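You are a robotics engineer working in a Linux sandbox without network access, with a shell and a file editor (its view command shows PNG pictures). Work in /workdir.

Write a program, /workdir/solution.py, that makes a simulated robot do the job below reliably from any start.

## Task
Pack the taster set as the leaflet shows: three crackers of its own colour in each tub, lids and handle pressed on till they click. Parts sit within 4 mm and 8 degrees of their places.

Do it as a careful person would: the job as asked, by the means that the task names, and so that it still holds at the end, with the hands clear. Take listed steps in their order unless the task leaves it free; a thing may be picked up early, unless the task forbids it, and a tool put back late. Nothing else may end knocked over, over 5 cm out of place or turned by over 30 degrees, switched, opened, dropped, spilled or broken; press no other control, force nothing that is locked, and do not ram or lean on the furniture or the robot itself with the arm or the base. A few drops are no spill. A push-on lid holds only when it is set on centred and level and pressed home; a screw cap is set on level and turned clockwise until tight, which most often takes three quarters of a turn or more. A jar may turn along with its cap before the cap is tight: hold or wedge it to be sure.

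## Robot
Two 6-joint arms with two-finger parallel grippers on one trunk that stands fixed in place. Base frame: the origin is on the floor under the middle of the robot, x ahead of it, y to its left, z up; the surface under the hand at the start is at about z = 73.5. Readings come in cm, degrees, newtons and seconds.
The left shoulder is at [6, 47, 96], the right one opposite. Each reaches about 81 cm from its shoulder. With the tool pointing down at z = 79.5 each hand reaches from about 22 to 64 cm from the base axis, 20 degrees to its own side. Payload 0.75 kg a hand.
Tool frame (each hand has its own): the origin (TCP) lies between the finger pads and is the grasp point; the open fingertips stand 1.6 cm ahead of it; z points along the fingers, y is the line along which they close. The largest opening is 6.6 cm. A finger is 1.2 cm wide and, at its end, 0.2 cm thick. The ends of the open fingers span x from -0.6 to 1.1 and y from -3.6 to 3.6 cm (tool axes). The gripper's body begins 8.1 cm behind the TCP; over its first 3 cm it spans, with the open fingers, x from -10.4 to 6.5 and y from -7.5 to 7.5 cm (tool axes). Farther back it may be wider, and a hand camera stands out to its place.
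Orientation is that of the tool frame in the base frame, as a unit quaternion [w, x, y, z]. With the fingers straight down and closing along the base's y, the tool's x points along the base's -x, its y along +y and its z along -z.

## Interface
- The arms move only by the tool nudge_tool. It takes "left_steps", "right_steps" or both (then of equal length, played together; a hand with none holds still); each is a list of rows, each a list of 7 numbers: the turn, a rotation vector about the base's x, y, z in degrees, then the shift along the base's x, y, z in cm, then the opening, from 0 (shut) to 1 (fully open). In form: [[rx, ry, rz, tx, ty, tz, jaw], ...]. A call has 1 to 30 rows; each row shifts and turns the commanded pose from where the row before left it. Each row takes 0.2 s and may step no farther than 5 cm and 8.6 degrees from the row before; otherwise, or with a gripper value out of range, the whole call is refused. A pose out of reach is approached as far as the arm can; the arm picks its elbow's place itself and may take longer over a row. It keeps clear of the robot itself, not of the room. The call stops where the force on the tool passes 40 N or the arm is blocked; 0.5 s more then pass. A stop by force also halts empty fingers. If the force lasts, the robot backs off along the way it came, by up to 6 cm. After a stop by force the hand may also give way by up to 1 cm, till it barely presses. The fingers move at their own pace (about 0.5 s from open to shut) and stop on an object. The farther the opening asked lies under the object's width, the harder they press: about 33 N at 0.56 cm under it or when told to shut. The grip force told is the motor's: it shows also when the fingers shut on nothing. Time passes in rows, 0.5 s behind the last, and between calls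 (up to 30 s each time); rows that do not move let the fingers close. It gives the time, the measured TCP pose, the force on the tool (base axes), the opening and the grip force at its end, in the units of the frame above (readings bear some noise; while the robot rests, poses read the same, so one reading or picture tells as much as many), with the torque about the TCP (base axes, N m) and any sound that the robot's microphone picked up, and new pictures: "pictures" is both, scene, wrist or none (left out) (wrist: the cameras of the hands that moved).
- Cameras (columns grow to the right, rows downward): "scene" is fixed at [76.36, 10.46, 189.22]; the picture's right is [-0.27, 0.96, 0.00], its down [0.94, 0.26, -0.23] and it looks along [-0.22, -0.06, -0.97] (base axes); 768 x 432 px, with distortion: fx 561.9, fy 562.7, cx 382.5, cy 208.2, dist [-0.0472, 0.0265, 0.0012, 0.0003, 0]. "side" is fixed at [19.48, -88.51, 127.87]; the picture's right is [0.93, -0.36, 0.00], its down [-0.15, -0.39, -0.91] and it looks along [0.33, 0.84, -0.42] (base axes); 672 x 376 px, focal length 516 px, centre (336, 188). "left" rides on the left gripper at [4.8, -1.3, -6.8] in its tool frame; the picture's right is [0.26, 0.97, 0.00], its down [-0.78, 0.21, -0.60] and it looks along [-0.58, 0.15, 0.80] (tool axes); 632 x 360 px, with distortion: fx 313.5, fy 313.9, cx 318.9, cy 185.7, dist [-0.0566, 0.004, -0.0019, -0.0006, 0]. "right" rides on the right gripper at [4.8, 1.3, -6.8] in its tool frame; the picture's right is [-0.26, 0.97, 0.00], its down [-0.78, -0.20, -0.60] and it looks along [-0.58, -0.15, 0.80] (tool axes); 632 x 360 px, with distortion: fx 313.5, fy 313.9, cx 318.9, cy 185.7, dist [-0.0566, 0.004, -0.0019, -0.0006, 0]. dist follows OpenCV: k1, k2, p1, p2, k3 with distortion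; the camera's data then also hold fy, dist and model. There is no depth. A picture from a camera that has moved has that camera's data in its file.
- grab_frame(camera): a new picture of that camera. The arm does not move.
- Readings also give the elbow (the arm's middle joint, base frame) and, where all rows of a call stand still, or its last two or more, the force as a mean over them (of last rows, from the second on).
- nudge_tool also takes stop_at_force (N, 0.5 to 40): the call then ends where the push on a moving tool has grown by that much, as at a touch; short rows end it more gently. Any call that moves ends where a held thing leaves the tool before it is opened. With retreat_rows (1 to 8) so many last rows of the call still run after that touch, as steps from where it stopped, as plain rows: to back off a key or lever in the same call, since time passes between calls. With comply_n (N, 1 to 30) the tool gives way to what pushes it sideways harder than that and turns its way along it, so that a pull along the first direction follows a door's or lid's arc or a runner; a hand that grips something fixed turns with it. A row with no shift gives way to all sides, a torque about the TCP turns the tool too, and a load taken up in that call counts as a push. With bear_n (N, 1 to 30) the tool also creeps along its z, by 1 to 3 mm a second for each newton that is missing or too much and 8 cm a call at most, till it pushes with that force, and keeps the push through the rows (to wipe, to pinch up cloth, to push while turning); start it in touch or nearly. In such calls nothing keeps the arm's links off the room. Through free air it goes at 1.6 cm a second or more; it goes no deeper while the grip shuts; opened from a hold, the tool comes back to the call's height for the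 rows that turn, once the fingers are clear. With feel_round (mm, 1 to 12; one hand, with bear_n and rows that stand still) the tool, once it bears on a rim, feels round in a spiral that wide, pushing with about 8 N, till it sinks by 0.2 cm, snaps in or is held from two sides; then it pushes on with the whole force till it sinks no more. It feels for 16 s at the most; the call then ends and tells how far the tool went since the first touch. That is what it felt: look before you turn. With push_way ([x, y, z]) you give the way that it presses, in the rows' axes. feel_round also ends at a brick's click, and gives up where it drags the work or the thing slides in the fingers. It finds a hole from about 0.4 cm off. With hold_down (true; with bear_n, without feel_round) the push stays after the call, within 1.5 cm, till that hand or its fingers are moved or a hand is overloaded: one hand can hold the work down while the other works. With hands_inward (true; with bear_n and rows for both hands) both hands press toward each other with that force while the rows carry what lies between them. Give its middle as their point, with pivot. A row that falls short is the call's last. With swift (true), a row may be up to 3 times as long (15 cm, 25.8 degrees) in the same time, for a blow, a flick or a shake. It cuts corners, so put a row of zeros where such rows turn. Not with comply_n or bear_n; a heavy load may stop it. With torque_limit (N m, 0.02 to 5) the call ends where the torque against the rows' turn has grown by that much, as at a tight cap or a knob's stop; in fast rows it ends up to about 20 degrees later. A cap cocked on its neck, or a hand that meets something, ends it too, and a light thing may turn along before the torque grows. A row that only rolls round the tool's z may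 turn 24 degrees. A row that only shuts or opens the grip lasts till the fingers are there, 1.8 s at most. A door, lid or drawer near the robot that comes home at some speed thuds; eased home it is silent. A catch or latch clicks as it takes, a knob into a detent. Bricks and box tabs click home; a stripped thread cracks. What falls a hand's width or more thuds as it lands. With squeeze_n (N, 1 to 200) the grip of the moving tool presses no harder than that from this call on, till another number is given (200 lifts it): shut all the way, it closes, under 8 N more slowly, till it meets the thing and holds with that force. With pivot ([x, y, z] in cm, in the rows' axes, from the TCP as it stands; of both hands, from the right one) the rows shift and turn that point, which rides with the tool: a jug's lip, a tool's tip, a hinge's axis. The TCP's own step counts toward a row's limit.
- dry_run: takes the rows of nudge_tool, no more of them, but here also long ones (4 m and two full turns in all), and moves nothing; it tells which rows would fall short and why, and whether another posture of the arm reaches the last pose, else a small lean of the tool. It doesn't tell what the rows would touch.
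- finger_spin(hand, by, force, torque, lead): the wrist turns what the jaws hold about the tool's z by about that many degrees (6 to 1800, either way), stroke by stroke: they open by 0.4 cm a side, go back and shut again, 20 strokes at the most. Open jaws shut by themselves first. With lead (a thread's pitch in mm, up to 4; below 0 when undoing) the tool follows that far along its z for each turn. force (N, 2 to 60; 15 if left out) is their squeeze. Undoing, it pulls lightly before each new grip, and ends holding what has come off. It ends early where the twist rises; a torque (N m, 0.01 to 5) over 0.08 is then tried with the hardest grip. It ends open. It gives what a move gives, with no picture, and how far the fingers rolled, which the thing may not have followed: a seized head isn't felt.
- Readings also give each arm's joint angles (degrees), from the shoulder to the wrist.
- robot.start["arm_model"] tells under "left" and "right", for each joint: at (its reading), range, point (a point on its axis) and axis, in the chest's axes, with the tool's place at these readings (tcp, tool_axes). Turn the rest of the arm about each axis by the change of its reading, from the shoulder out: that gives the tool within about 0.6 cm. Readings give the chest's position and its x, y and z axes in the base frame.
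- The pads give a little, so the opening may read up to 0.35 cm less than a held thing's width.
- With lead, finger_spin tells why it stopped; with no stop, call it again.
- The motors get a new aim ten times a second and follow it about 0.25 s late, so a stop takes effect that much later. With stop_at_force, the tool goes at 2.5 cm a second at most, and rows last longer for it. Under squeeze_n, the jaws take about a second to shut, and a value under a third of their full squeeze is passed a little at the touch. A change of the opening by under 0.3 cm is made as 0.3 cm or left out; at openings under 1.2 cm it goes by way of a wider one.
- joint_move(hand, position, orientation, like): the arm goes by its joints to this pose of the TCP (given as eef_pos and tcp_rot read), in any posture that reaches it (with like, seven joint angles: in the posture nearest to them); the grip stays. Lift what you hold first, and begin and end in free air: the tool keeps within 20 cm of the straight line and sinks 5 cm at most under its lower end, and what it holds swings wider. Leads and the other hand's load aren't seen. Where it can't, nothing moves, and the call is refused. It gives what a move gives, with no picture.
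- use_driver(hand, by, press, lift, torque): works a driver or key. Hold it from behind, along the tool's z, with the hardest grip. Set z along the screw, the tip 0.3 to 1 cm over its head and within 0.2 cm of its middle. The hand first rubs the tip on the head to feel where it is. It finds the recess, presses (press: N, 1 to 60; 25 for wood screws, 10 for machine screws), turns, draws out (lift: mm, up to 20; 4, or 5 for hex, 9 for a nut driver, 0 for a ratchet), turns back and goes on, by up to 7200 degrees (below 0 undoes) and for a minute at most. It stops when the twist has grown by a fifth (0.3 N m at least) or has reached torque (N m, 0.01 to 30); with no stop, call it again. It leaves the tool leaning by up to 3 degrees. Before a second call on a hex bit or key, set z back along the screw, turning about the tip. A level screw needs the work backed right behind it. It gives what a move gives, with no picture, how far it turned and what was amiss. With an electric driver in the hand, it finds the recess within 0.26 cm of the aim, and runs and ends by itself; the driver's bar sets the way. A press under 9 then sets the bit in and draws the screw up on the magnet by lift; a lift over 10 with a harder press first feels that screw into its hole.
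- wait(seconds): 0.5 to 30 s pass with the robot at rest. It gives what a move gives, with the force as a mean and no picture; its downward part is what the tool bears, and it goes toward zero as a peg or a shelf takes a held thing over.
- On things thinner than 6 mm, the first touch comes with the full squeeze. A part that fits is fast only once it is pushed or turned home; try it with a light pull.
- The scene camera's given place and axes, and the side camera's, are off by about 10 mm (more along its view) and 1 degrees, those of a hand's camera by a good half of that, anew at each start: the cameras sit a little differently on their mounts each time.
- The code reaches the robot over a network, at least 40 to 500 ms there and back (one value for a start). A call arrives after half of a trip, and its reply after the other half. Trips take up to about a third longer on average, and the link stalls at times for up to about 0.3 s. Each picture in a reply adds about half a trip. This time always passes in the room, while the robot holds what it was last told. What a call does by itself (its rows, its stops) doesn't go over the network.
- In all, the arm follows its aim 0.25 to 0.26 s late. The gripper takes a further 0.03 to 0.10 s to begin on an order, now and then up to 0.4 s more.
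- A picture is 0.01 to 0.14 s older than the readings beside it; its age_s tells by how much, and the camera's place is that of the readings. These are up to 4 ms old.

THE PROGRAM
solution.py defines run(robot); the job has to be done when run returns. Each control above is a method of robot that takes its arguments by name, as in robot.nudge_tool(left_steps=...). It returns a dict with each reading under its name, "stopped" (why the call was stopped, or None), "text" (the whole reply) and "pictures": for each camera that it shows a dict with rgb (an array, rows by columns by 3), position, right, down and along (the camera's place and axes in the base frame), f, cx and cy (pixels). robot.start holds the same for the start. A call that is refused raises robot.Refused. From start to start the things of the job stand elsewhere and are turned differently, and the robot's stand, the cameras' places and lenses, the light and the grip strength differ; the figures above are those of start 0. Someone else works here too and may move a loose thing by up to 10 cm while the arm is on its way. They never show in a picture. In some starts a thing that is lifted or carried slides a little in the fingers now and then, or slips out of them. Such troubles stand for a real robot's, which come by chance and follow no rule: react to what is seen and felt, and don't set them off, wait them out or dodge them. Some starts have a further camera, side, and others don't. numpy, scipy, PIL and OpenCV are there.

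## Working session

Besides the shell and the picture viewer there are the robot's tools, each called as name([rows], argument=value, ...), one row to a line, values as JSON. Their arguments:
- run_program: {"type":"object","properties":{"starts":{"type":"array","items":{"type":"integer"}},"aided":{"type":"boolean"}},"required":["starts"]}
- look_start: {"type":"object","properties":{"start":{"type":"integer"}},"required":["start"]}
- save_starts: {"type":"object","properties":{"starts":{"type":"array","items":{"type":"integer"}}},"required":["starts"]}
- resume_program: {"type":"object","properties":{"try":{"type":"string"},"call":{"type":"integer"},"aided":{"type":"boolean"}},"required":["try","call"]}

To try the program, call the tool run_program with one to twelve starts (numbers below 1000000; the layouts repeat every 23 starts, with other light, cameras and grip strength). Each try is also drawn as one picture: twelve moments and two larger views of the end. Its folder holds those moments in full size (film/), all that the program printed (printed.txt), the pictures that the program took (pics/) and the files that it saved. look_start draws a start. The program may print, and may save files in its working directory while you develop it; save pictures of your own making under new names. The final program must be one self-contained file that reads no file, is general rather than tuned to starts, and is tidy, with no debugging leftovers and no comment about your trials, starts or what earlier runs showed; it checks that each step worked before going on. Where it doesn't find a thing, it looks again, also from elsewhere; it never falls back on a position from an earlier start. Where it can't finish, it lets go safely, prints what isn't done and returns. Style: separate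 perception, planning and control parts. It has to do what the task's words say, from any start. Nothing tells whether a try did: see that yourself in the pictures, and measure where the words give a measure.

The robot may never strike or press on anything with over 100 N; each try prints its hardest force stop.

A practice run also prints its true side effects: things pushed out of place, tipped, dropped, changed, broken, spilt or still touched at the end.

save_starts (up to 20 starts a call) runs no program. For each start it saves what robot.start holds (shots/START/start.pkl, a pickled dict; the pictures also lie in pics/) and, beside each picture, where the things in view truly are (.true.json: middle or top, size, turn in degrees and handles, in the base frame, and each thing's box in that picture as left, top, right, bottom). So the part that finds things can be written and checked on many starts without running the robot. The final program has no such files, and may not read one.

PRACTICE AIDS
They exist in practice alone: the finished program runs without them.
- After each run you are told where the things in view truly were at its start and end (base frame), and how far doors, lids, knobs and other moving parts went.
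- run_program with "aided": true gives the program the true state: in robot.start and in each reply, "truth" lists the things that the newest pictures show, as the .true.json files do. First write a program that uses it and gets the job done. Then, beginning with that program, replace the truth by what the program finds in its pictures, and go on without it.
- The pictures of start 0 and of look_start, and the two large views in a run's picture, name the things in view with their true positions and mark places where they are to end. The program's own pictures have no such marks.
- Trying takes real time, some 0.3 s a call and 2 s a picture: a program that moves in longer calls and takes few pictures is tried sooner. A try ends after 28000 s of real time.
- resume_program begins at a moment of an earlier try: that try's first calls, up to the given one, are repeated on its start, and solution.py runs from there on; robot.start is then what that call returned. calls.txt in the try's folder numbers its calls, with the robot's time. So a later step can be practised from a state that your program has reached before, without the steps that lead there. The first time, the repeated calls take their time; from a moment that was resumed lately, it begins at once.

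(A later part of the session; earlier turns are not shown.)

```bash
cd /workdir && cat src/50_job*
```

```text
# ======================================================================================
# The job
# ======================================================================================

# Views are given by distance, then azimuth off the arm's bearing, slant and roll in degrees.
FIRST_CALIBRATION = ((34, 0, 40, 0), (34, 35, 35, 20), (34, -35, 45, -20), (33, 10, 22, -25), (36, -10, 55, 25))
CLOSE_CALIBRATION = ((28, 0, 20, 0), (26, 40, 35, 0), (26, -30, 40, 0))
SURVEY = {"left": (((42, 6), 38, -10, 45), ((62, 10), 40, 0, 45), ((65, 40), 38, 0, 36), ((48, 34), 36, 0, 22)),
          "right": (((52, -42), 38, -10, 45), ((68, -38), 36, 0, 42), ((66, -16), 38, 0, 45),
                    ((48, -8), 38, 10, 50), ((50, -24), 38, 0, 50), ((38, -24), 34, -10, 22))}
SEARCH = {side: [((x, y * way), 30, azimuth * way, slant) for x, y, azimuth, slant in (
    (34, 48, 0, 10), (56, 50, 20, 35), (58, 24, -25, 35), (42, 14, 25, 30), (26, 4, -20, 25), (28, 22, 0, 15))]
    for side, way in OUTWARD.items()}
PEG_VIEWS = ((30, 25, 45), (30, 50, 35), (30, -50, 40))
PRESS_FORCES = (6, 12, 18, 24, 29, 33, 37, 40, 43, 46, 49, 52, 55)


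class Worker:
    """Both hands and what is known of the table: getting about, picking up and putting down."""

    def __init__(self, robot):
        self.link = Link(robot)
        self.hands = {side: Hand(self.link, side) for side in SIDES}
        self.calibration = Calibration({side: hand.model for side, hand in self.hands.items()})
        self.bench = Bench()

    # ---- Getting about ----

    def outline(self, hand):
        """Points on a hand and its load, and the obstacles to them."""
        points = np.vstack([hand_points(hand.opening), apply(hand.held, hand.load.corners())])
        return points, obstacles(self.bench, self.bench.moving_with(hand.load))

    def way(self, hand, goal):
        """A hand's route to a pose, with what it holds."""
        if hand.load is None:
            return free_route(hand.side, hand.pose, goal, hand_points(FULL_OPENING), obstacles(self.bench))
        return route(hand.side, hand.pose, goal, *self.outline(hand), 4.0 if hand.load.kind == "carrier" else 1.9)

    def made_clear(self, hand, tool):
        """The pose, raised if need be till the hand and its load are well above everything."""
        points, posts = self.outline(hand)
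        return raised(tool, max(lift_needed(apply(tool, points), posts, 1.9), 0))

    def park(self, hand):
        if not hand.parked and hand.load is None:
            hand.jaw = 1.0
            hand.travel(self.way(hand, rest_pose(hand.side)))
            hand.parked = True

    def take_turn(self, side):
        """The hand of a side, with the other one out of its way."""
        self.park(self.hands[OTHER[side]])
        return self.hands[side]

    def holder(self, thing):
        return next((hand for hand in self.hands.values() if hand.load is thing), None)

    def look_from(self, hand, tool):
        return hand.look(self.way(hand, tool))

    def look_at(self, hand, target, *view):
        tool = lookout(hand.model, obstacles(self.bench), target, *view)
        return self.look_from(hand, need(tool, "there is no place to look from"))

    # ---- Getting to know the arms and the table ----

    def get_ready(self):
        """Learns how the cameras sit and where the hands truly are, and takes stock of the table."""
        for hand in self.hands.values():
            self.learn_mount(hand)
        score, self.bench.carrier.frame = search_carrier([self.link.overhead_view()], WORK_AREA)
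        if score < 0.4:
            score, self.bench.carrier.frame = search_carrier(self.survey(SURVEY), WORK_AREA)
        need(score > 0.4, "the carrier is not to be seen")
        views = []
        for side in SIDES:
            views += self.calibrate(side, FIRST_CALIBRATION) + self.survey(SURVEY, [side])
        for view in views:
            view.refresh()
        self.take_stock(views, {})

    def learn_mount(self, hand):
        """Finds how the camera sits on a hand, from wherever its fingers stand out well."""
        mount = find_mount(self.link.robot.start, hand.side)
        for shift in ((0, 0, 0), (12, 0, 0), (14, -12 * OUTWARD[hand.side], -4)):
            if mount is None:
                hand.jump(shifted(rest_pose(hand.side), shift))
                hand.look()
                mount = find_mount(self.link.reply, hand.side)
        hand.model.mount = need(mount, f"the {hand.side} fingers are not to be seen")
        hand.jump(rest_pose(hand.side))

    def calibrate(self, side, wanted_views):
        """Looks at the carrier from several sides, to set an arm's readings right."""
        hand, bench, views, fits = self.take_turn(side), self.bench, [], 0
        for wanted in wanted_views:
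            views.append(self.look_at(hand, bench.carrier.frame[:3, 3], *wanted))
            fit = locate_carrier(views[-1], bench.carrier.frame, bench.filled)
            if fit is not None and fit.agreeing > 100:
                self.calibration.add(views[-1], fit)
                bench.move(bench.carrier, self.calibration.carrier)
                fits += 1
        need(2 * fits > len(wanted_views), "the carrier is not where it was")
        return views

    def survey(self, wanted_views, sides=SIDES):
        """Pictures of the table, from those of the wanted views that can be had."""
        views = []
        for side in sides:
            hand, posts = self.take_turn(side), obstacles(self.bench)
            tools = [lookout(hand.model, posts, (*target, TABLE), *view) for target, *view in wanted_views[side]]
            views += [self.look_from(hand, tool) for tool in tools if tool is not None]
        return views

    def take_stock(self, views, known):
        """Finds the loose things in the views; if one is missing, it looks from other places too."""
        self.bench.take_stock(views, known)
        if not self.bench.complete:
            self.bench.take_stock(views + self.survey(SEARCH), known)

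    def see_carrier(self, view):
        """The carrier's pose as a view shows it; the bench takes note of it too."""
        fit = need(locate_carrier(view, self.bench.carrier.frame, self.bench.filled), "the carrier is not where it was")
        self.bench.move(self.bench.carrier, standing(*fit.frame[:2, 3], heading(fit.frame)))
        return fit.frame

    def see_tub(self, tub, view):
        tub.frame = need(locate_seated(view, tub, self.bench.socket(tub.colour)), f"the {tub} is not in its socket")
        return tub.frame

    def view_set(self):
        """Close pictures of the carrier and all that is in it, one by each hand."""
        return [self.look_at(self.take_turn(side), self.bench.carrier.frame[:3, 3] + 4 * UP, 28, 20 * OUTWARD[side], 35)
                for side in SIDES]

    # ---- Picking up ----

    def pick_up(self, thing, make_plan, find):
        """Grips a thing as planned; `find(view)` checks its place on the way in.  Gives the hand and the plan."""
        grip = GRIPS["fallen" if thing.fallen else thing.kind]
        for _ in range(6):
            plan = need(make_plan(), f"there is no way to move the {thing}")
            hand, planned = self.take_turn(plan.side), thing.frame
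            hand.jaw = 1.0
            find(self.look_from(hand, peek_pose(plan.grasp)))
            if has_moved(thing, planned):
                continue
            hand.jaw = grip.opening / FULL_OPENING
            hand.arrive(raised(shifted(plan.grasp, difference(thing.frame, planned)[:3]), grip.hover), 0.2)
            find(hand.look())
            if has_moved(thing, planned):
                continue
            grasp = shifted(plan.grasp, difference(thing.frame, planned)[:3])
            if gap(grasp, hand.pose) > 0.18:
                hand.arrive(raised(grasp, grip.hover), 0.15)
            hand.lower(grasp)
            hand.take(thing, grip)
            return hand, plan
        raise Trouble(f"the {thing} does not stay in its place")

    def pick_up_part(self, part, seat, host=None):
        def find(view):
            part.frame = need(self.bench.find_again(view, part), f"the {part} is not where it was")

        need(part.frame, f"the {part} is not to be seen")
        return self.pick_up(part, partial(plan_transfer, self.bench, part, seat, host), find)[0]

    # ---- Putting down ----

    def see_load(self, hand, view):
        """Notes how the held part lies in the fingers, and says by how much that has changed."""
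        part, before = hand.load, hand.held
        hand.held = need(locate_held([view], part, view.tool, before), f"the {part} is not to be seen in the hand")
        view.hide(apply(view.tool @ hand.held, part.corners()))
        return np.linalg.norm(apply(hand.held, part.corners()) - apply(before, part.corners()), axis=1).max()

    def look_over(self, hand, tools, find_seat):
        """Sees the held part and its seat in one picture, from the best of some poses that shows both."""
        tools = [self.made_clear(hand, tool) for tool in tools if tool is not None]
        tools = [tool for tool in tools if reachable(hand.side, tool, 59.3)]
        complaint = "there is no place to look from"
        for tool in sorted(tools, key=lambda tool: round(tool[2, 3] - tools[0][2, 3])):
            view = self.look_from(hand, tool)
            try:
                self.see_load(hand, view)
                return find_seat(view)
            except Trouble as trouble:
                complaint = str(trouble)
        raise Trouble(complaint)

    def bring_over(self, hand, seat, find_seat, heights, host=None):
        """Carries the held part to just above its seat.  Gives the tool pose that seats it.

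        `heights` are those for looking at the seat and for the last stop above it.
        """
        part = hand.load
        for _ in range(5):
            plan = need(plan_release(self.bench, part, hand.side, hand.pose, hand.held, seat, host),
                        f"there is no way to put the {part} in its place")
            seat = self.look_over(hand, look_over_poses(hand.model, plan.release, seat, heights[0]), find_seat)
            tool = seating(plan.release, hand.held, seat)
            change = difference(tool, plan.release)
            if np.linalg.norm(change[:3]) < 1.5 and np.linalg.norm(change[3:]) < 6 * DEG:
                hand.travel(self.way(hand, raised(tool, heights[1] + 1.8)))
                hand.arrive(raised(tool, heights[1]), 0.1, [hand.held[:3, 3]])
                if self.see_load(hand, hand.look()) < 0.35:
                    return tool
        raise Trouble(f"the {part} does not come to rest over its place")

    def stand_on_table(self, hand, tool):
        """Lowers what the hand holds onto the table, where the tool pose has it stand, and lets go."""
        thing, frame = hand.load, tool @ hand.held
        hand.travel(self.way(hand, raised(tool, 3)))
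        hand.arrive(raised(tool, 1.0), 0.4)
        hand.move(raised(tool, -0.2), speed=0.4)
        hand.let_go(GRIPS[thing.kind].opening)
        self.bench.move(thing, frame if thing.fallen else standing(*frame[:2, 3], heading(frame)))

    def set_aside(self, hand):
        """Stands what a hand holds on a free part of the table, as it is seen to hang or else as it was gripped."""
        thing = hand.load
        hand.rise_to(TABLE + 12)
        if thing.kind in LOOKS:
            view = hand.look()
            hand.held = any_of([locate_held([view], thing, view.tool, hand.held), hand.held])
        plan = plan_set_aside(self.bench, thing, hand.side, hand.pose, hand.held)
        if plan is None:
            hand.held = hand.gripped
            plan = plan_set_aside(self.bench, thing, hand.side, hand.pose, hand.held)
        need(plan, f"there is no room to put the {thing} down")
        hand.travel(self.way(hand, raised(plan.release, 6)))
        self.stand_on_table(hand, plan.release)

    def free(self, hand):
        """Gets rid of a hand's load, safely, and parks the hand."""
        if hand.load is not None and hand.load.packed:
            hand.let_go(GRIPS[hand.load.kind].opening)
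        if hand.load is not None:
            self.set_aside(hand)
        if not hand.parked:
            hand.rise_to(min(hand.pose[2, 3] + 3, TABLE + 18))
            self.park(hand)
            hand.jump(rest_pose(hand.side))

    def recover(self):
        """Frees the hands and takes stock of the table anew.  A hand that holds the handle upright keeps it."""
        bench = self.bench
        keeper = None if bench.handle.packed or bench.handle.fallen else self.holder(bench.handle)
        for hand in self.hands.values():
            if hand is not keeper:
                self.free(hand)
        if keeper is not None:
            keeper.rise_to(min(keeper.pose[2, 3] + 3, TABLE + 18))
            return
        views = self.survey(SURVEY)
        score, carrier = search_carrier(views, WORK_AREA, bench.carrier.frame if bench.filled else None)
        need(score > 0.3, "the carrier is not to be seen")
        bench.move(bench.carrier, carrier)
        close = self.view_set()
        self.see_carrier(close[-1])
        self.take_stock(views + close, bench.check_sockets(close))


class Packer(Worker):
    """The leaflet's steps.  Each can be tried again after `recover`."""

    def fetch_carrier(self):
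        """Brings the carrier to where both hands work best on it, as soon as there is a way."""
        carrier = self.bench.carrier
        for _ in range(3):
            if at_work_place(carrier.frame) or plan_carrier(self.bench) is None:
                break
            hand, plan = self.pick_up(carrier, partial(plan_carrier, self.bench), self.see_carrier)
            self.stand_on_table(hand, plan.release)
            self.see_carrier(self.look_at(hand, carrier.frame[:3, 3], 30, 0, 30))
        if at_work_place(carrier.frame) and not at_work_place(self.calibration.carrier):
            for hand in sorted(self.hands.values(), key=lambda hand: hand.parked):
                self.calibrate(hand.side, CLOSE_CALIBRATION)

    def seat_tub(self, tub):
        def find_socket(view):
            return self.see_carrier(view) @ pose((SOCKET_X[tub.colour], 0, PLATE[2]))

        hand = self.pick_up_part(tub, self.bench.socket(tub.colour))
        for _ in range(4):
            tool = self.bring_over(hand, self.bench.socket(tub.colour), find_socket, (4, 2.2))
            hand.move(raised(tool, 0.9), speed=0.5)
            if hand.pose[2, 3] < tool[2, 3] + 1.35:
                hand.move(raised(tool, -0.1), speed=0.5)
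                self.see_load(hand, hand.look())
                off = difference(hand.pose @ hand.held, tool @ hand.held)
                if np.linalg.norm(off[:3]) < 0.7 and tilt(hand.pose @ hand.held) < 7 * DEG:
                    break
            hand.move(raised(tool, 3.5), speed=1)
        else:
            raise Trouble(f"the {tub} does not go into its socket")
        hand.let_go(6.0)
        tub.frame = self.bench.socket(tub.colour)
        self.see_tub(tub, hand.look(way_out(tool)))
        tub.packed = True

    def drop_in_cracker(self, cracker):
        """Lets a cracker go in its tub's mouth; the fingers then close in, to be sure that it is gone."""
        tub = self.bench.tubs[cracker.colour]
        hand = self.pick_up_part(cracker, tub.frame @ CRACKER_IN_MOUTH, tub)
        tool = self.bring_over(hand, tub.frame @ CRACKER_IN_MOUTH,
                               lambda view: self.see_tub(tub, view) @ CRACKER_IN_MOUTH, (2.7, 0.9), tub)
        hand.move(tool, speed=0.5)
        held = hand.held
        hand.let_go(hand.opening + 0.45)
        hand.set_jaws(2.0)
        if hand.opening > 2.45:
            hand.load, hand.held = cracker, held
            raise Trouble(f"the {cracker} does not fall into its tub")
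        cracker.frame, cracker.packed = tub.frame, True
        hand.rise_to(tool[2, 3] + 2.5)
        hand.jaw = 1.0
        self.see_tub(tub, hand.look(way_out(tool)[1:]))

    def press_home(self, thing):
        """Presses on the top of a lid or the handle, with shut fingers, till it clicks."""
        clicks, fingertips = self.link.clicks, (PAD_X, 0, TIP_Z)
        plan = need(plan_press(self.bench, thing), f"there is no way to press on the {thing}")
        hand = self.take_turn(plan.side)
        hand.jaw = 0.0
        hand.travel(self.way(hand, raised(plan.grasp, 3)))
        hand.arrive(raised(plan.grasp, 0.7), 0.15, [fingertips])
        hand.press(plan.grasp, fingertips, PRESS_FORCES)
        hand.move(raised(plan.grasp, 4), speed=2)
        hand.jaw = 1.0
        need(self.link.clicks > clicks, f"the {thing} does not click")

    def press_on_lid(self, lid):
        tub, clicks = self.bench.tubs[lid.colour], self.link.clicks
        hand = self.pick_up_part(lid, tub.frame @ LID_ON_TUB, tub)
        tool = self.bring_over(hand, tub.frame @ LID_ON_TUB, lambda view: self.see_tub(tub, view) @ LID_ON_TUB,
                               (4, 1.25), tub)
        need(hand.press(tool, hand.held[:3, 3], [3]) < 0.45, f"the {lid} does not go onto its tub")
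        hand.let_go(FULL_OPENING)
        lid.frame = tub.frame @ LID_ON_TUB
        view = hand.look(way_out(tool))
        if self.link.clicks == clicks:
            laid = need(locate_on_tub(view, lid, tub.frame), f"the {lid} does not lie on its tub")
            need(np.linalg.norm(difference(laid, lid.frame)[:3]) < 0.7 and tilt(laid) < 6 * DEG,
                 f"the {lid} does not sit right on its tub")
            self.press_home(lid)
        lid.packed = True

    def fetch_handle(self):
        """Gets the handle into a hand, from its stand or else from wherever it has fallen."""
        bench, handle = self.bench, self.bench.handle
        handle.frame = raised(need(bench.stand.frame, "the handle's stand is not to be seen"), HANDLE_IN_STAND)
        hand = self.take_turn(need(plan_handover(bench), "there is no way to draw the handle").side)
        views = [self.look_at(hand, apply(handle.frame, (0, 0, 4)), 32, 10 * OUTWARD[hand.side], 50)]
        score, stand = search_stand(views, around(bench.stand.frame, 13))
        if score > 0.5:
            bench.stand.frame, handle.frame = stand, raised(stand, HANDLE_IN_STAND)
        views.append(self.look_at(hand, apply(handle.frame, (9 * OUTWARD[hand.side], 0, 4)), 24, 0, 55))
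        frame = locate_standing_handle(views, handle.frame, 1.0)
        if frame is None:
            self.gather_handle()
        else:
            handle.frame = frame
            self.draw_handle(hand)

    def gather_handle(self):
        """Takes the fallen handle by a leg; if need be it is first laid where that can be done."""
        def find(views, guesses, twist):
            handle.frame = need(locate_fallen_handle(views, guesses, twist), "the handle is not to be seen")

        bench, handle = self.bench, self.bench.handle
        views = self.survey(SURVEY) + self.view_set()
        find(views, search_fallen_handle(views, WORK_AREA, bench.carrier.frame), 8 * DEG)
        for _ in range(4):
            middle = apply(handle.frame, UP * HANDLE_HEIGHT / 2)
            hand = self.take_turn("left" if middle[1] > 0 else "right")
            find([self.look_at(hand, middle, 30, azimuth, 30) for azimuth in (-30, 30)], [handle.frame], 4 * DEG)
            planner = plan_relaying if plan_raising(bench) is None else plan_raising
            hand, plan = self.pick_up(handle, partial(planner, bench),
                                      lambda view: find([view], [handle.frame], 0.4 * DEG))
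            hand.shift(4.5 * UP, speed=0.5)
            if planner is plan_raising:
                return
            self.stand_on_table(hand, plan.release)
        raise Trouble("the handle cannot be stood up")

    def draw_handle(self, hand):
        """Takes the handle out of its stand by a leg."""
        bench, handle, grip = self.bench, self.bench.handle, GRIPS["leg"]
        plan = need(plan_handover(bench, [hand.side]), "there is no way to draw the handle")
        hand.jaw = grip.opening / FULL_OPENING
        before_leg = shifted(plan.grasp, 2 * UP - 5 * ahead_of(plan.grasp))
        hand.travel(self.way(hand, before_leg))
        try:
            hand.arrive(plan.grasp, 0.2)
            hand.take(handle, grip)
        except Trouble:
            hand.move(before_leg, speed=2)
            raise
        hand.shift(4.5 * UP, speed=0.5)

    def hand_over_handle(self, giver):
        """Holds the handle out by its leg, and takes it by the bar with the other hand."""
        handle, grip, hand = self.bench.handle, GRIPS["handle"], self.hands[OTHER[giver.side]]
        handle.frame = giver.pose @ giver.held
        plan = need(plan_showing(self.bench, giver.side, [(0, giver.pose)]), "there is no way to hand the handle over")
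        giver.travel(self.way(giver, plan.release))
        giver.arrive(plan.release, 0.5)
        handle.frame = giver.pose @ giver.held
        view = self.look_at(hand, apply(handle.frame, (0, 0, 8)), 24, -10 * OUTWARD[giver.side], 25)
        giver.held = need(locate_held([view], handle, giver.pose, giver.held),
                          "the handle is not to be seen in the hand")
        handle.frame = giver.pose @ giver.held
        need(tilt(handle.frame) < 12 * DEG, "the handle has turned in the fingers")
        grasp = bar_grasp(handle.frame, OUTWARD[giver.side])
        hand.jaw = grip.opening / FULL_OPENING
        hand.move(raised(grasp, 5))
        hand.arrive(grasp, 0.12)
        hand.take(handle, grip)
        giver.let_go(5)
        giver.shift(-5.5 * ahead_of(giver.pose), speed=2)
        self.park(giver)

    def see_handle(self, hand):
        """The other hand looks how the handle hangs over the carrier.  Gives the tool pose that starts it in."""
        bench, watcher, views, tools = self.bench, self.hands[OTHER[hand.side]], [], []
        bench.handle.frame = hand.pose @ hand.held
        target = bench.carrier.frame[:3, 3] + (0, 3 * OUTWARD[watcher.side], 4.5)
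        for distance, azimuth, slant in PEG_VIEWS:
            views.append(self.look_at(watcher, target, distance, azimuth * OUTWARD[watcher.side], slant))
            tools.append(hand.pose)
        self.see_carrier(views[0])
        carrier, held = locate_over_carrier(views, tools, bench, hand.held)
        hand.held = need(held, "the handle is not to be seen over the carrier")
        return over_bosses(carrier, hand.pose, hand.held)

    def press_in_handle(self, hand):
        """Sets the handle's legs into their holes and presses on it, still holding its bar."""
        handle, clicks = self.bench.handle, self.link.clicks
        tool = over_bosses(self.bench.carrier.frame, hand.pose, hand.held)
        for _ in range(4):
            hand.travel(self.way(hand, raised(tool, 1.5)))
            hand.arrive(raised(tool, 1.5), 0.3, apply(hand.held, PEGS))
            before, tool = tool, self.see_handle(hand)
            if gap(tool, before) < 1.0 and np.linalg.norm(difference(tool, before)[3:]) < 4 * DEG:
                break
        else:
            raise Trouble("the handle does not come to rest over the carrier")
        hand.arrive(raised(tool, 0.35), 0.1, apply(hand.held, PEGS))
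        home = raised(tool, PLATE[2] - BOSS_TOP)
        seat = home @ hand.held
        hand.press(home, hand.held[:3, 3], (0, *PRESS_FORCES))
        if self.link.clicks == clicks:
            self.see_handle(hand)
            misses = apply(hand.pose @ hand.held, PEGS) - apply(seat, PEGS)
            need(np.linalg.norm(misses, axis=1).max() < 0.8, "the handle does not go into its holes")
        handle.frame, handle.packed = seat, self.link.clicks > clicks
        hand.let_go(GRIPS["handle"].opening)
        hand.rise_to(hand.pose[2, 3] + 5)

    def handle_in_holes(self):
        """Whether the handle, if it was last over the carrier, is seen to stand in its holes."""
        handle, carrier = self.bench.handle, self.bench.carrier.frame
        if handle.frame is None or handle.fallen or gap(handle.frame, carrier) > 2:
            return False
        frame = locate_standing_handle(self.view_set(), raised(carrier, PLATE[2] + 0.3), BOSS_TOP - PLATE[2])
        handle.frame = any_of([frame, handle.frame])
        return frame is not None

    def fit_handle(self, handle):
        """Goes on with the handle from wherever it now is."""
        if self.holder(handle) is None and not self.handle_in_holes():
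            self.fetch_handle()
        if self.holder(handle) is not None and abs(inverse(self.holder(handle).held)[0, 3]) > BOSS_X / 2:
            self.hand_over_handle(self.holder(handle))
        if self.holder(handle) is not None:
            self.press_in_handle(self.holder(handle))
        if not handle.packed:
            self.press_home(handle)
            handle.packed = True

    def pack(self, part):
        if self.holder(part) is None:
            self.fetch_carrier()
        {"tub": self.seat_tub, "cracker": self.drop_in_cracker, "lid": self.press_on_lid,
         "handle": self.fit_handle}[part.kind](part)

    def step(self, part):
        """Packs a part or, failing that, gets ready for another try.  Says whether the work can go on."""
        clicks = self.link.clicks
        if attempt(f"Packing the {part}", partial(self.pack, part)):
            return True
        part.failures += 1
        part.packed |= part.kind in ("lid", "handle") and self.link.clicks > clicks
        return attempt("Taking stock", self.recover, ATTEMPTS)

    def inspect(self):
        """Checks that the lids and the handle, which have clicked, are seen in their places."""
        bench, views = self.bench, self.view_set()
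        for colour, lid in bench.lids.items():
            laid = need(any_of(locate_on_tub(view, lid, bench.socket(colour)) for view in views),
                        f"the {lid} is not to be seen")
            need(tilt(laid) < 8 * DEG, f"the {lid} lies askew on its tub")
        handle = need(locate_standing_handle(views, bench.handle.frame, BOSS_TOP - PLATE[2]),
                      "the handle is not to be seen")
        need(gap(handle, bench.carrier.frame) < 1 and tilt(handle) < 8 * DEG, "the handle stands askew")

    def finish(self):
        """Leaves the hands empty and clear, and tells how far the job has got."""
        left = [str(part) for part in (*self.bench.parts, self.bench.handle) if not part.packed]
        sound = not left and attempt("Checking the set", self.inspect, 2)
        for hand in sorted(self.hands.values(), key=lambda hand: hand.load is not None):
            attempt(f"Clearing the {hand.side} hand", partial(self.free, hand), ATTEMPTS)
        if left:
            print(f"Not done. Not packed: {', '.join(left)}.")
        else:
            print("The taster set is packed." if sound else "All parts went in, but the last look does not confirm it.")


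def attempt(name, action, tries=1):
    """Says whether an action goes through in so many tries, and prints what gets in its way."""
    for _ in range(tries):
        try:
            action()
            return True
        except Trouble as trouble:
            print(f"{name}: {trouble}.")
    return False


def run(robot):
    packer = Packer(robot)
    going = attempt("Getting ready", packer.get_ready, ATTEMPTS)
    while going and (part := next_part(packer.bench)) is not None:
        going = packer.step(part)
    packer.finish()
```

```bash
cd /workdir && cat src/30_planning.py
```

```text
# ======================================================================================
# Planning: how to hold the hand, where to look from and which way to go
# ======================================================================================

def bearing(side, place):
    return np.arctan2(place[1] - SHOULDER[side][1], place[0] - SHOULDER[side][0])


def tool_axes(azimuth, lean):
    """The fingers point down and lean toward `azimuth`; they close level, across that way."""
    return about_z(azimuth) @ about_y(-lean) @ TOOL_DOWN


def azimuth_and_lean(tool):
    azimuth = np.arctan2(-tool[0, 1], tool[1, 1])
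    return azimuth, np.arctan2(tool[:2, 2] @ [np.cos(azimuth), np.sin(azimuth)], -tool[2, 2])


def ahead_of(tool):
    """The level way in which the fingers point."""
    return about_z(azimuth_and_lean(tool)[0])[:, 0]


def reachable(side, tool, reach=57.5):
    q = joints_for(side, tool)
    return (22 < wrist_reach(side, tool) < reach and -60 * DEG < q[1] < 69.3 * DEG and abs(q[3]) < 125 * DEG
            and 12 * DEG < q[4] < 118 * DEG and abs(q[5]) < 160 * DEG)


def strain(side, tool):
    """A cost for working at a pose: it grows near the end of the reach and with an odd wrist."""
    if not (reachable(side, tool, 59.3) and reachable(side, raised(tool, 6), 59.8)):
        return np.inf
    q = joints_for(side, tool)
    return (max(wrist_reach(side, tool) - 54.5, 0) ** 2 / 6 + (max(q[1] - 65 * DEG, 0) / DEG) ** 2
            + (max(28 * DEG - q[4], 0) / (10 * DEG)) ** 2 + (q[3] / (55 * DEG)) ** 2 + (q[5] / (100 * DEG)) ** 2)


def rest_pose(side):
    place = (28.0, 36.0 * OUTWARD[side], 103.0)
    return pose(place, tool_axes(bearing(side, place), 0.0))


# ---- Keeping clear of things ----
# An obstacle is an upright post on the table: x, y, radius and the z of its top.

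ROBOT_FRONT = np.array([(11.0, y, 7.0, 86.0) for y in range(-42, 43, 6)])
UNSEEN_TABLE = np.array([(50.0, 0.0, 100.0, TABLE + 13)])
HAND_BLOCKS = (((-4, 4), (-7.5, 7.5), (-12, -8.1)), ((-10.4, -4), (-2.8, 2.8), (-15, -8.1)),
               ((3.5, 6.5), (-2.8, 2.8), (-9, -6)))


def posts_of(thing):
    feet = apply(thing.frame, np.outer(thing.shape[:, 0], [1, 0, 0]))
    return np.c_[feet[:, :2], thing.shape[:, 1], feet[:, 2] + thing.shape[:, 2]]


def obstacles(bench, without=(), low_clutter=True):
    """All that is on the table.  Clutter is low, but for the leaflet that leans back behind the stand."""
    if bench.clutter is None:
        return UNSEEN_TABLE
    tops = np.zeros(len(bench.clutter))
    if bench.stand.frame is not None:
        along, ahead, _ = apply(inverse(bench.stand.frame), bench.clutter).T
        tops = np.clip(2 * (-ahead - STAND[1] - 2), 0, 26) * (np.abs(along) < 26)
    clutter = np.c_[bench.clutter[:, :2], np.ones(len(tops)), TABLE + np.maximum(tops, 2.1)]
    return np.vstack([posts_of(thing) for thing in bench.things if thing not in without]
                     + [clutter[low_clutter | (tops > 0)], ROBOT_FRONT])


def hand_points(opening):
    """Points on the fingers, body and camera of a hand, in tool axes."""
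    depth = np.array([0, 1, 2, 3, 4.5, 6, 8])
    y = opening / 2 + TIP_THICKNESS + OUTER_EDGE[1] * depth
    fingers = [np.c_[x, side * y, TIP_Z - depth] for side in (-1, 1)
               for x in (TIP_FRONT + OUTER_EDGE[0] * depth, TIP_BACK + INNER_EDGE[0] * depth)]
    blocks = [list(itertools.product(*(np.linspace(low, high, int((high - low) / 2.7) + 2) for low, high in block)))
              for block in HAND_BLOCKS]
    return np.vstack(fingers + blocks)


def beside(points, posts):
    """How far each point is from each post as seen from above."""
    return np.hypot(points[:, :1] - posts[:, 0], points[:, 1:2] - posts[:, 1]) - posts[:, 2]


def clearance(points, posts):
    return np.maximum(beside(points, posts), points[:, 2:] - posts[:, 3]).min(initial=10.0)


def crowding(points, posts, floor):
    """A cost for coming near obstacles."""
    room = clearance(points, posts)
    if room < 0.25 or points[:, 2].min() < floor + 0.15:
        return np.inf
    return 3 * max(1.5 - room, 0) ** 2


def lift_needed(points, posts, margin):
    """How far the points must rise to pass the table and the obstacles by a margin."""
    short = np.where(beside(points, posts) < margin, posts[:, 3] - points[:, 2:], -np.inf)
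    return max(short.max(initial=-np.inf), TABLE - points[:, 2].min()) + margin


def sweep(side, start, goal):
    """Evenly spaced tool poses from start to goal, round the shoulder."""
    ends = np.array([start[:3, 3], goal[:3, 3]])
    radii = np.linalg.norm(ends[:, :2] - SHOULDER[side][:2], axis=1)
    bearings = [bearing(side, end) for end in ends]
    rolls = [wrap(azimuth_and_lean(tool)[0] - angle) for angle, tool in zip(bearings, (start, goal))]
    leans = [about_z(-angle - roll) @ tool[:3, :3] for angle, roll, tool in zip(bearings, rolls, (start, goal))]
    swing = turn_vector(leans[1] @ leans[0].T)
    turning = abs(bearings[1] + rolls[1] - bearings[0] - rolls[0]) + np.linalg.norm(swing)
    tools = []
    for share in np.linspace(0, 1, int(max(np.linalg.norm(ends[1] - ends[0]) / 2.7, turning / (7.5 * DEG))) + 2):
        radius, angle, roll, z = (a + share * (b - a) for a, b in (radii, bearings, rolls, ends[:, 2]))
        place = np.r_[SHOULDER[side][:2] + radius * np.array([np.cos(angle), np.sin(angle)]), z]
        tools.append(pose(place, about_z(angle + roll) @ turn(swing * share) @ leans[0]))
    return tools


def drawn_in(side, tool, reach):
    """The pose, shifted level toward the shoulder as far as is needed to keep the wrist within `reach`."""
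    wrist = wrist_place(side, tool)
    excess = np.hypot(*wrist[:2]) - np.sqrt(reach ** 2 - wrist[2] ** 2)
    return shifted(tool, -max(excess, 0) * unit(wrist * [1, 1, 0]))


def route(side, start, goal, points, posts, margin=2.5):
    """Tool poses from start to goal: straight up, along above everything, straight down."""
    tools = sweep(side, start, goal)
    lifts = np.array([max(lift_needed(apply(tool, points), posts, margin), 0) for tool in tools])
    apart = np.abs(np.subtract.outer(*[np.arange(len(tools))] * 2))
    lifts = (lifts - 2.0 * np.maximum(apart - 1, 0)).max(1)
    reach = max(58.0, wrist_reach(side, start), wrist_reach(side, goal))
    tools = [drawn_in(side, raised(tool, lift), reach) for tool, lift in zip(tools, lifts)]
    return tools[:1] * 2 * int(lifts[0] > 0.5) + tools[1:] + [tools[-1], goal] * int(lifts[-1] > 0)


def run_in(side, tool):
    """The last poses on the way down to a pose.  They slant a little, so that the elbow has to move too."""
    wrist = wrist_place(side, tool)
    back = 1.8 * UP + np.copysign(0.35, wrist[2]) * unit(wrist * [1, 1, 0])
    return [shifted(tool, share * back) for share in (1, 1, 0.6, 0.25, 0)]


def smooth(side, tools):
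    """Whether the arm can follow the poses without its wrist going straight and flipping over."""
    joints = np.array([joints_for(side, tool) for tool in tools])
    return joints[:, 4].min() > 9 * DEG and np.abs(np.diff(joints, axis=0)).max(initial=0) < 45 * DEG


def free_route(side, start, goal, points, posts):
    """A route for an empty hand; where need be it goes by way of an upright pose."""
    direct = route(side, start, goal, points, posts)
    if smooth(side, [start] + direct):
        return direct
    angle = bearing(side, (start[:3, 3] + goal[:3, 3]) / 2)
    midway = pose(SHOULDER[side] + 44 * about_z(angle)[:, 0] - 3 * UP, tool_axes(angle, 0.0))
    return route(side, start, midway, points, posts) + route(side, midway, goal, points, posts)


# ---- Choosing where to look from ----

def viewpoint(model, target, distance, azimuth, slant, roll=0.0):
    """The tool pose that shows `target` between the fingertips, from `slant` off the upright."""
    sight = unit(model.mount[:3, :3] @ [0, -0.17, 1])
    axes = tool_axes(azimuth, slant - np.arctan2(-sight[0], sight[2]))
    axes = turn(axes @ sight * roll) @ axes
    return pose(np.asarray(target) - axes @ (sight * distance + model.mount[:3, 3]), axes)


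def lookout(model, posts, target, distance, azimuth_deg, slant_deg, roll_deg=0):
    """The viewpoint nearest to the wanted one that the arm can reach and that keeps clear of things."""
    changes = itertools.product((0, 4, 8, 14, 22), (0, -15, 15, -30, 30), (0, 6, -6, 12, -12, 20, -20, 30))
    for farther, aside, flatter in sorted(changes, key=lambda change: np.linalg.norm(np.divide(change, (5, 15, 8)))):
        tool = viewpoint(model, target, distance + farther, bearing(model.side, target) + (azimuth_deg + aside) * DEG,
                         (slant_deg + flatter) * DEG, roll_deg * DEG)
        points = apply(tool, hand_points(FULL_OPENING))
        if reachable(model.side, tool) and clearance(points, posts) > 2.5 and points[:, 2].min() > TABLE + 3:
            return tool
    return None


def peek_pose(grasp, height=4.5):
    """A pose above and behind a grasp from which the camera sees the thing between the fingers."""
    back = min(height * np.tan(azimuth_and_lean(grasp)[1] + 15 * DEG), 6)
    return shifted(grasp, UP * height - ahead_of(grasp) * back)


def way_out(release):
    """The way on which open fingers leave a thing, to where the camera sees it between them."""
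    return [raised(release, 1.6), raised(release, 3.2), peek_pose(release, 5.5)]


def look_over_poses(model, release, seat, height):
    """Poses about `height` above a release from which the seat shows beside what the hand holds.

    The hand leans no more than it must to reach them.
    """
    (azimuth, lean), camera = azimuth_and_lean(release), model.mount[:3, 3]

    def looking(back, aside, axes):
        sight = axes @ [back, aside * np.sign(camera[1]), 1]
        drop = release[2, 3] + height + (axes @ camera)[2] - seat[2, 3]
        return pose(seat[:3, 3] + sight * drop / sight[2] - axes @ camera, axes)

    leaning = [tool_axes(azimuth, min(lean, 12 * DEG) + more * DEG) for more in range(0, 37, 4)]
    choices = [[looking(*sight, axes) for axes in leaning] for sight in ((-0.36, 0.22), (-0.25, 0.3), (-0.3, -0.5))]
    return [any_of(tool for tool in tools if reachable(model.side, tool)) for tools in choices]


# ---- Choosing a grasp ----

# The pads close at a height on the thing and a depth behind the fingertips; `hover` is how far
# above its grasp the hand is still clear of the thing.
Grip = namedtuple("Grip", "height depth opening squeeze widths hover most_lean")
GRIPS = {"carrier": Grip(1.5, 0.35, 6.6, 25, (5.4, 6.0), 2.5, 45),
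         "tub": Grip(5.6, 0.7, 6.6, 12, (4.4, 5.2), 3.0, 56),
         "lid": Grip(0.6, 0.3, 6.6, 15, (5.3, 5.9), 2.0, 52),
         "cracker": Grip(0.6, 0.25, 4.2, 4, (2.6, 3.15), 2.2, 36),
         "press": Grip(1.0, 0.0, 0.0, 0, (0, 0), 0.7, 24),
         "leg": Grip(4.5, 1.0, 4.5, 30, (0.5, 1.2), 0.0, 50),
         "fallen": Grip(0.6, 0.25, 3.5, 33, (0.5, 1.5), 2.0, 42),
         "handle": Grip(HANDLE_HEIGHT, 0.7, 4.0, 33, (1.1, 1.8), 2.5, 25)}
Plan = namedtuple("Plan", "cost side grasp release")
AZIMUTHS = np.arange(-72, 73, 12) * DEG


def grasp_pose(frame, grip, azimuth, lean):
    """The tool pose that grips a thing standing at `frame`."""
    axes = tool_axes(azimuth, lean)
    height = max(grip.height, 0.3 + grip.depth * np.cos(lean) + (TIP_FRONT - PAD_X) * abs(np.sin(lean)))
    return pose(apply(frame, UP * height) - axes @ [PAD_X - 0.08 * grip.depth, 0, TIP_Z - grip.depth], axes)


def costed(side, tools, opening, posts, floor=TABLE):
    """The tool poses that can be worked at, with their costs, the cheapest first."""
    points, usable = hand_points(opening), []
    for tool in tools:
        cost = strain(side, tool)
        if cost < np.inf:
            near = np.linalg.norm(posts[:, :2] - tool[:2, 3], axis=1) < 26
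            cost += crowding(apply(tool, points), posts[near], floor)
        if cost < np.inf:
            usable.append((cost, tool))
    return sorted(usable, key=first)


def holds(side, frame, grip, lean, posts):
    """The ways to hold a round thing at `frame` with a given lean.  A tilted one is taken by its level sides."""
    tools = [grasp_pose(frame, grip, azimuth, lean) for azimuth in bearing(side, frame[:3, 3]) + AZIMUTHS]
    tools = [tool for tool in tools if abs(tool[:3, 1] @ frame[:3, 2]) < np.sin(10 * DEG)]
    return costed(side, tools, grip.opening, posts, min(frame[2, 3], TABLE))


def has_moved(thing, before):
    """Whether a thing lies so far from its pose `before` that a grasp has to be planned anew."""
    axis = np.outer(thing.shape[:, 0], [1, 0, 0])
    return np.linalg.norm((apply(thing.frame, axis) - apply(before, axis))[:, :2], axis=1).max() > 1.2


def can_carry(side, grasp, release):
    return all(smooth(side, sweep(side, raised(grasp, height), raised(release, height))) for height in (3, 8))


def best_plan(plans):
    return next((plan for plan in sorted(plans, key=first) if can_carry(plan.side, plan.grasp, plan.release)), None)


def plan_transfer(bench, part, seat, host=None):
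    """The hand and the poses that best take a round part to a seat, on or in the `host`.

    A part at the very end of the reach is gripped a little short of its middle.
    """
    grip, posts = GRIPS[part.kind], obstacles(bench, (part, host), low_clutter=False)

    def best_for(short):
        plans = []
        for side, lean in itertools.product(SIDES, np.arange(0, grip.most_lean + 1, 4) * DEG):
            spot = shifted(part.frame, -short * about_z(bearing(side, part.frame[:3, 3]))[:, 0])
            grasps = holds(side, spot, grip, lean, posts)
            releases = holds(side, seat, grip, lean, posts) if grasps else []
            plans += [Plan(cost + more + (lean / (25 * DEG)) ** 2, side, grasp, release)
                      for (cost, grasp), (more, release) in itertools.product(grasps, releases)]
        return best_plan(plans)

    return best_for(0) or best_for(part.radius / 3)


def seating(tool, held, seat, spin=0.0):
    """The tool pose, turned by `spin` from `tool`, that stands a held round part upright on a seat."""
    return pose(seat[:3, 3], about_z(spin) @ righted(tool @ held)[:3, :3]) @ inverse(held)


def seatings(side, tool, held, seat):
    """The tool poses, all round, that stand a held thing upright on a seat."""
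    spins = bearing(side, seat[:3, 3]) + AZIMUTHS - azimuth_and_lean(seating(tool, held, seat))[0]
    return [seating(tool, held, seat, spin) for spin in spins]


def plan_release(bench, part, side, tool, held, seat, host=None):
    """The pose at which a hand that holds a round part best puts it on a seat."""
    releases = costed(side, seatings(side, tool, held, seat), GRIPS[part.kind].opening,
                      obstacles(bench, (part, host), low_clutter=False))
    return best_plan(Plan(cost, side, tool, release) for cost, release in releases)


def plan_press(bench, thing):
    """The hand and the pose with which shut fingertips best press on the middle of a thing's top."""
    top = apply(thing.frame, UP * thing.height)
    posts = obstacles(bench, [thing, bench.tubs.get(thing.colour)], low_clutter=False)
    plans = [Plan(cost + (lean / (10 * DEG)) ** 2, side, tool, tool)
             for side, lean in itertools.product(SIDES, np.arange(0, 25, 4) * DEG)
             for cost, tool in holds(side, pose(top - UP * GRIPS["press"].height), GRIPS["press"], lean, posts)]
    return min(plans, key=first, default=None)


def plan_set_aside(bench, thing, side, tool, held):
    """The pose at which a hand stands what it holds on a free part of the table, near where it was."""
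    if thing.fallen:
        return plan_laying(bench, tool @ held, [(0, side, tool)])
    posts = obstacles(bench, bench.moving_with(thing))
    spots = np.array(list(itertools.product(range(30, 66, 3), range(-45, 46, 3), [TABLE])))
    spots = spots[beside(spots, posts).min(1) > thing.radius + 3.5]
    for spot in sorted(spots, key=lambda spot: np.linalg.norm(spot - thing.frame[:3, 3]) + (spot[0] - 42) ** 2 / 20):
        releases = [release for release in seatings(side, tool, held, pose(spot))
                    if beside(apply(release @ held, thing.corners()), posts).min() > 2]
        plan = best_plan(Plan(cost, side, tool, release) for cost, release
                         in costed(side, releases, GRIPS[thing.kind].opening, posts, TABLE - 0.5) if cost < 6)
        if plan is not None:
            return plan
    return None


# ---- The carrier's place and the handle's way ----

WORK_PLACE = np.array([29.0, 3.0])


def at_work_place(carrier):
    x, y = carrier[:2, 3] - WORK_PLACE
    return -3.5 < x < 6 and abs(y) < 8 and abs(np.cos(heading(carrier))) < np.sin(20 * DEG)


def free_places(bench, thing, places):
    """The free ones of some costed places for a thing, the cheapest first; a tight place costs more."""
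    others, corners = obstacles(bench, bench.moving_with(thing)), thing.corners()
    rooms = [beside(apply(frame, corners), others).min() for _, frame in places]
    return sorted(((cost + max(4.5 - room, 0) ** 2 / 2, frame) for (cost, frame), room in zip(places, rooms)
                   if room > 1.2), key=first)


def carrier_places(bench, xs, ys, yaws_deg):
    """The free ones of some places round the work place."""
    return free_places(bench, bench.carrier, [
        ((x / 3) ** 2 + (y / 4) ** 2 + (yaw / 10) ** 2, standing(*(WORK_PLACE + (x, y)), (yaw + end) * DEG))
        for x, y, yaw, end in itertools.product(xs, ys, yaws_deg, (-90, 90))])


def plan_move(frame, grasps, places, opening, posts, floor=TABLE):
    """Which of some costed grasps best takes a thing at `frame` to which of some costed places."""
    return best_plan(Plan(cost + more + price, side, grasp, release)
                     for (cost, side, grasp), (price, place) in itertools.product(grasps, places)
                     for more, release in costed(side, [place @ inverse(frame) @ grasp], opening, posts, floor))


def plan_carrier(bench):
    """How to take the carrier by its middle socket to the work place, or else well toward it."""
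    frame, grip = bench.carrier.frame, GRIPS["carrier"]
    posts = obstacles(bench, (bench.carrier, bench.tubs["orange"], bench.lids["orange"]), low_clutter=False)
    tools = [grasp_pose(frame, grip, heading(frame) + aside * DEG + end, lean * DEG) for end in (0, np.pi)
             for aside in range(-60, 61, 10) for lean in range(0, grip.most_lean + 1, 5)]
    grasps = [(cost + (azimuth_and_lean(grasp)[1] / (25 * DEG)) ** 2, side, grasp)
              for side in SIDES for cost, grasp in costed(side, tools, grip.opening, posts)]
    best_for = partial(plan_move, frame, grasps, opening=grip.opening, posts=posts)
    return (best_for(carrier_places(bench, (-1.5, 0, 2, 4), (-6, -3, 0, 3, 6), (-12, 0, 12))[:24])
            or best_for(carrier_places(bench, range(4, 21, 4), range(-12, 13, 4), range(-80, 91, 20))[:120]))


def bar_grasp(handle, end):
    """The tool pose that holds the handle by its bar, leaning toward one `end` of it."""
    grip = GRIPS["handle"]
    return handle @ grasp_pose(np.eye(4), grip, 0 if end > 0 else np.pi, grip.most_lean * DEG)


def plan_showing(bench, side, grasps):
    """With which of some costed grasps of its leg, and where, a hand best shows the handle to the other."""
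    posts, end, plans = obstacles(bench, [bench.handle], low_clutter=False), OUTWARD[side], []
    for x, y, yaw in itertools.product((42, 45, 48), range(4, 21, 4), range(-60, 31, 15)):
        shown = standing(x, -end * y, (90 + end * yaw) * DEG, TABLE + 4)
        taking = strain(OTHER[side], bar_grasp(shown, end))
        if taking < np.inf and clearance(apply(shown, bench.handle.corners()), posts) > 1.8:
            for cost, grasp in grasps:
                plans += [Plan(cost + more + taking, side, grasp, release) for more, release
                          in costed(side, [shown @ inverse(bench.handle.frame) @ grasp], GRIPS["leg"].opening, posts)]
    return best_plan(plans)


def plan_handover(bench, sides=SIDES):
    """How one hand draws the handle by the leg on its side and shows the bar to the other hand."""
    handle, grip, plans = bench.handle.frame, GRIPS["leg"], []
    posts = obstacles(bench, [bench.handle], low_clutter=False)
    for side in sides:
        end = OUTWARD[side]
        leg = handle @ pose((end * BOSS_X, 0, 0))
        tools = [grasp_pose(leg, grip, heading(handle) - end * angle * DEG + (end < 0) * np.pi, lean * DEG)
                 for angle in range(70, 151, 10) for lean in range(30, grip.most_lean + 1, 5)]
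        plans.append(plan_showing(bench, side, costed(side, tools, grip.opening, posts)[:6]))
    return min(filter(None, plans), key=first, default=None)


def fallen_holds(bench, side, spots):
    """The costed ways to take the fallen handle from above, at some spots (x, z) of its legs or its bar."""
    frame, grip, tools = bench.handle.frame, GRIPS["fallen"], []
    for x, z in spots:
        along, under = frame[:3, 2 if x else 0], pose(apply(frame, (x, 0, z)) - 0.85 * UP)
        tools += [grasp_pose(under, grip, np.arctan2(along[1], along[0]) + end, lean * DEG)
                  for end in (0, np.pi) for lean in range(-30, grip.most_lean + 1, 6)]
    return costed(side, tools, grip.opening, obstacles(bench, [bench.handle], low_clutter=False), TABLE - 0.8)


def plan_raising(bench):
    """How one hand takes the fallen handle by a leg, stands it up and shows the bar to the other hand."""
    plans, legs = [], bench.handle.frame[:3, 2]
    for side in SIDES:
        grasps = fallen_holds(bench, side, [(OUTWARD[side] * BOSS_X, z) for z in (3, 4.5)])
        plans.append(plan_showing(bench, side, [grasp for grasp in grasps if grasp[1][:3, 2] @ legs < -0.25]))
    return min((plan for plan in plans if plan is not None and plan.cost < 9), key=first, default=None)


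def plan_laying(bench, frame, grasps):
    """How to lay the handle, now at `frame`, so that its right leg is easily taken, or else nearly so."""
    places = free_places(bench, bench.handle, [
        (((x - 42) / 4) ** 2 + ((y + 22) / 8) ** 2 + (yaw / 20) ** 2, standing(x, y, (90 + yaw) * DEG) @ ON_ITS_SIDE)
        for x, y, yaw in itertools.product((37, 42, 47), range(-34, 15, 8), range(-180, 180, 20))])
    return plan_move(frame, grasps, places, GRIPS["fallen"].opening,
                     obstacles(bench, [bench.handle], low_clutter=False), TABLE - 0.8)


def plan_relaying(bench):
    """How to take the fallen handle, anywhere, and lay it down more handily."""
    spots = [(0, HANDLE_HEIGHT), *itertools.product(PEGS[:, 0], (2.5, 5, 7.5))]
    grasps = [(cost + (azimuth_and_lean(tool)[1] / (25 * DEG)) ** 2, side, tool)
              for side in SIDES for cost, tool in fallen_holds(bench, side, spots)]
    return plan_laying(bench, bench.handle.frame, sorted(grasps, key=first)[:40])


def over_bosses(carrier, tool, held):
    """The pose nearest to `tool` that holds the handle's legs level with the mouths of their holes."""
    ends = [carrier @ pose(BOSS_TOP * UP, about_z(angle)) @ inverse(held) for angle in (0, np.pi)]
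    return min(ends, key=lambda end: np.linalg.norm(difference(end, tool)[3:]))


# ---- The order of work ----

ATTEMPTS = 4


def next_part(bench):
    """The next part in the leaflet's order, or None when no more can be done.

    Tubs and lids go to the leftmost socket first.  A part that gave trouble waits for its fellows,
    unless it is a lid that lies loose on its tub.  A cracker that no search finds may have fallen
    into its tub, so the work goes on without it.
    """
    colours = sorted(COLOURS, key=lambda colour: -bench.socket(colour)[1, 3])
    crackers = [cracker for cracker in bench.crackers if cracker.frame is not None or cracker.failures < 2]
    for stage in (map(bench.tubs.get, colours), crackers, map(bench.lids.get, colours), [bench.handle]):
        waiting = sorted((part for part in stage if not part.packed), key=lambda part: (not part.on_tub, part.failures))
        if waiting:
            return next((part for part in waiting if part.failures < ATTEMPTS), None)
    return None
```

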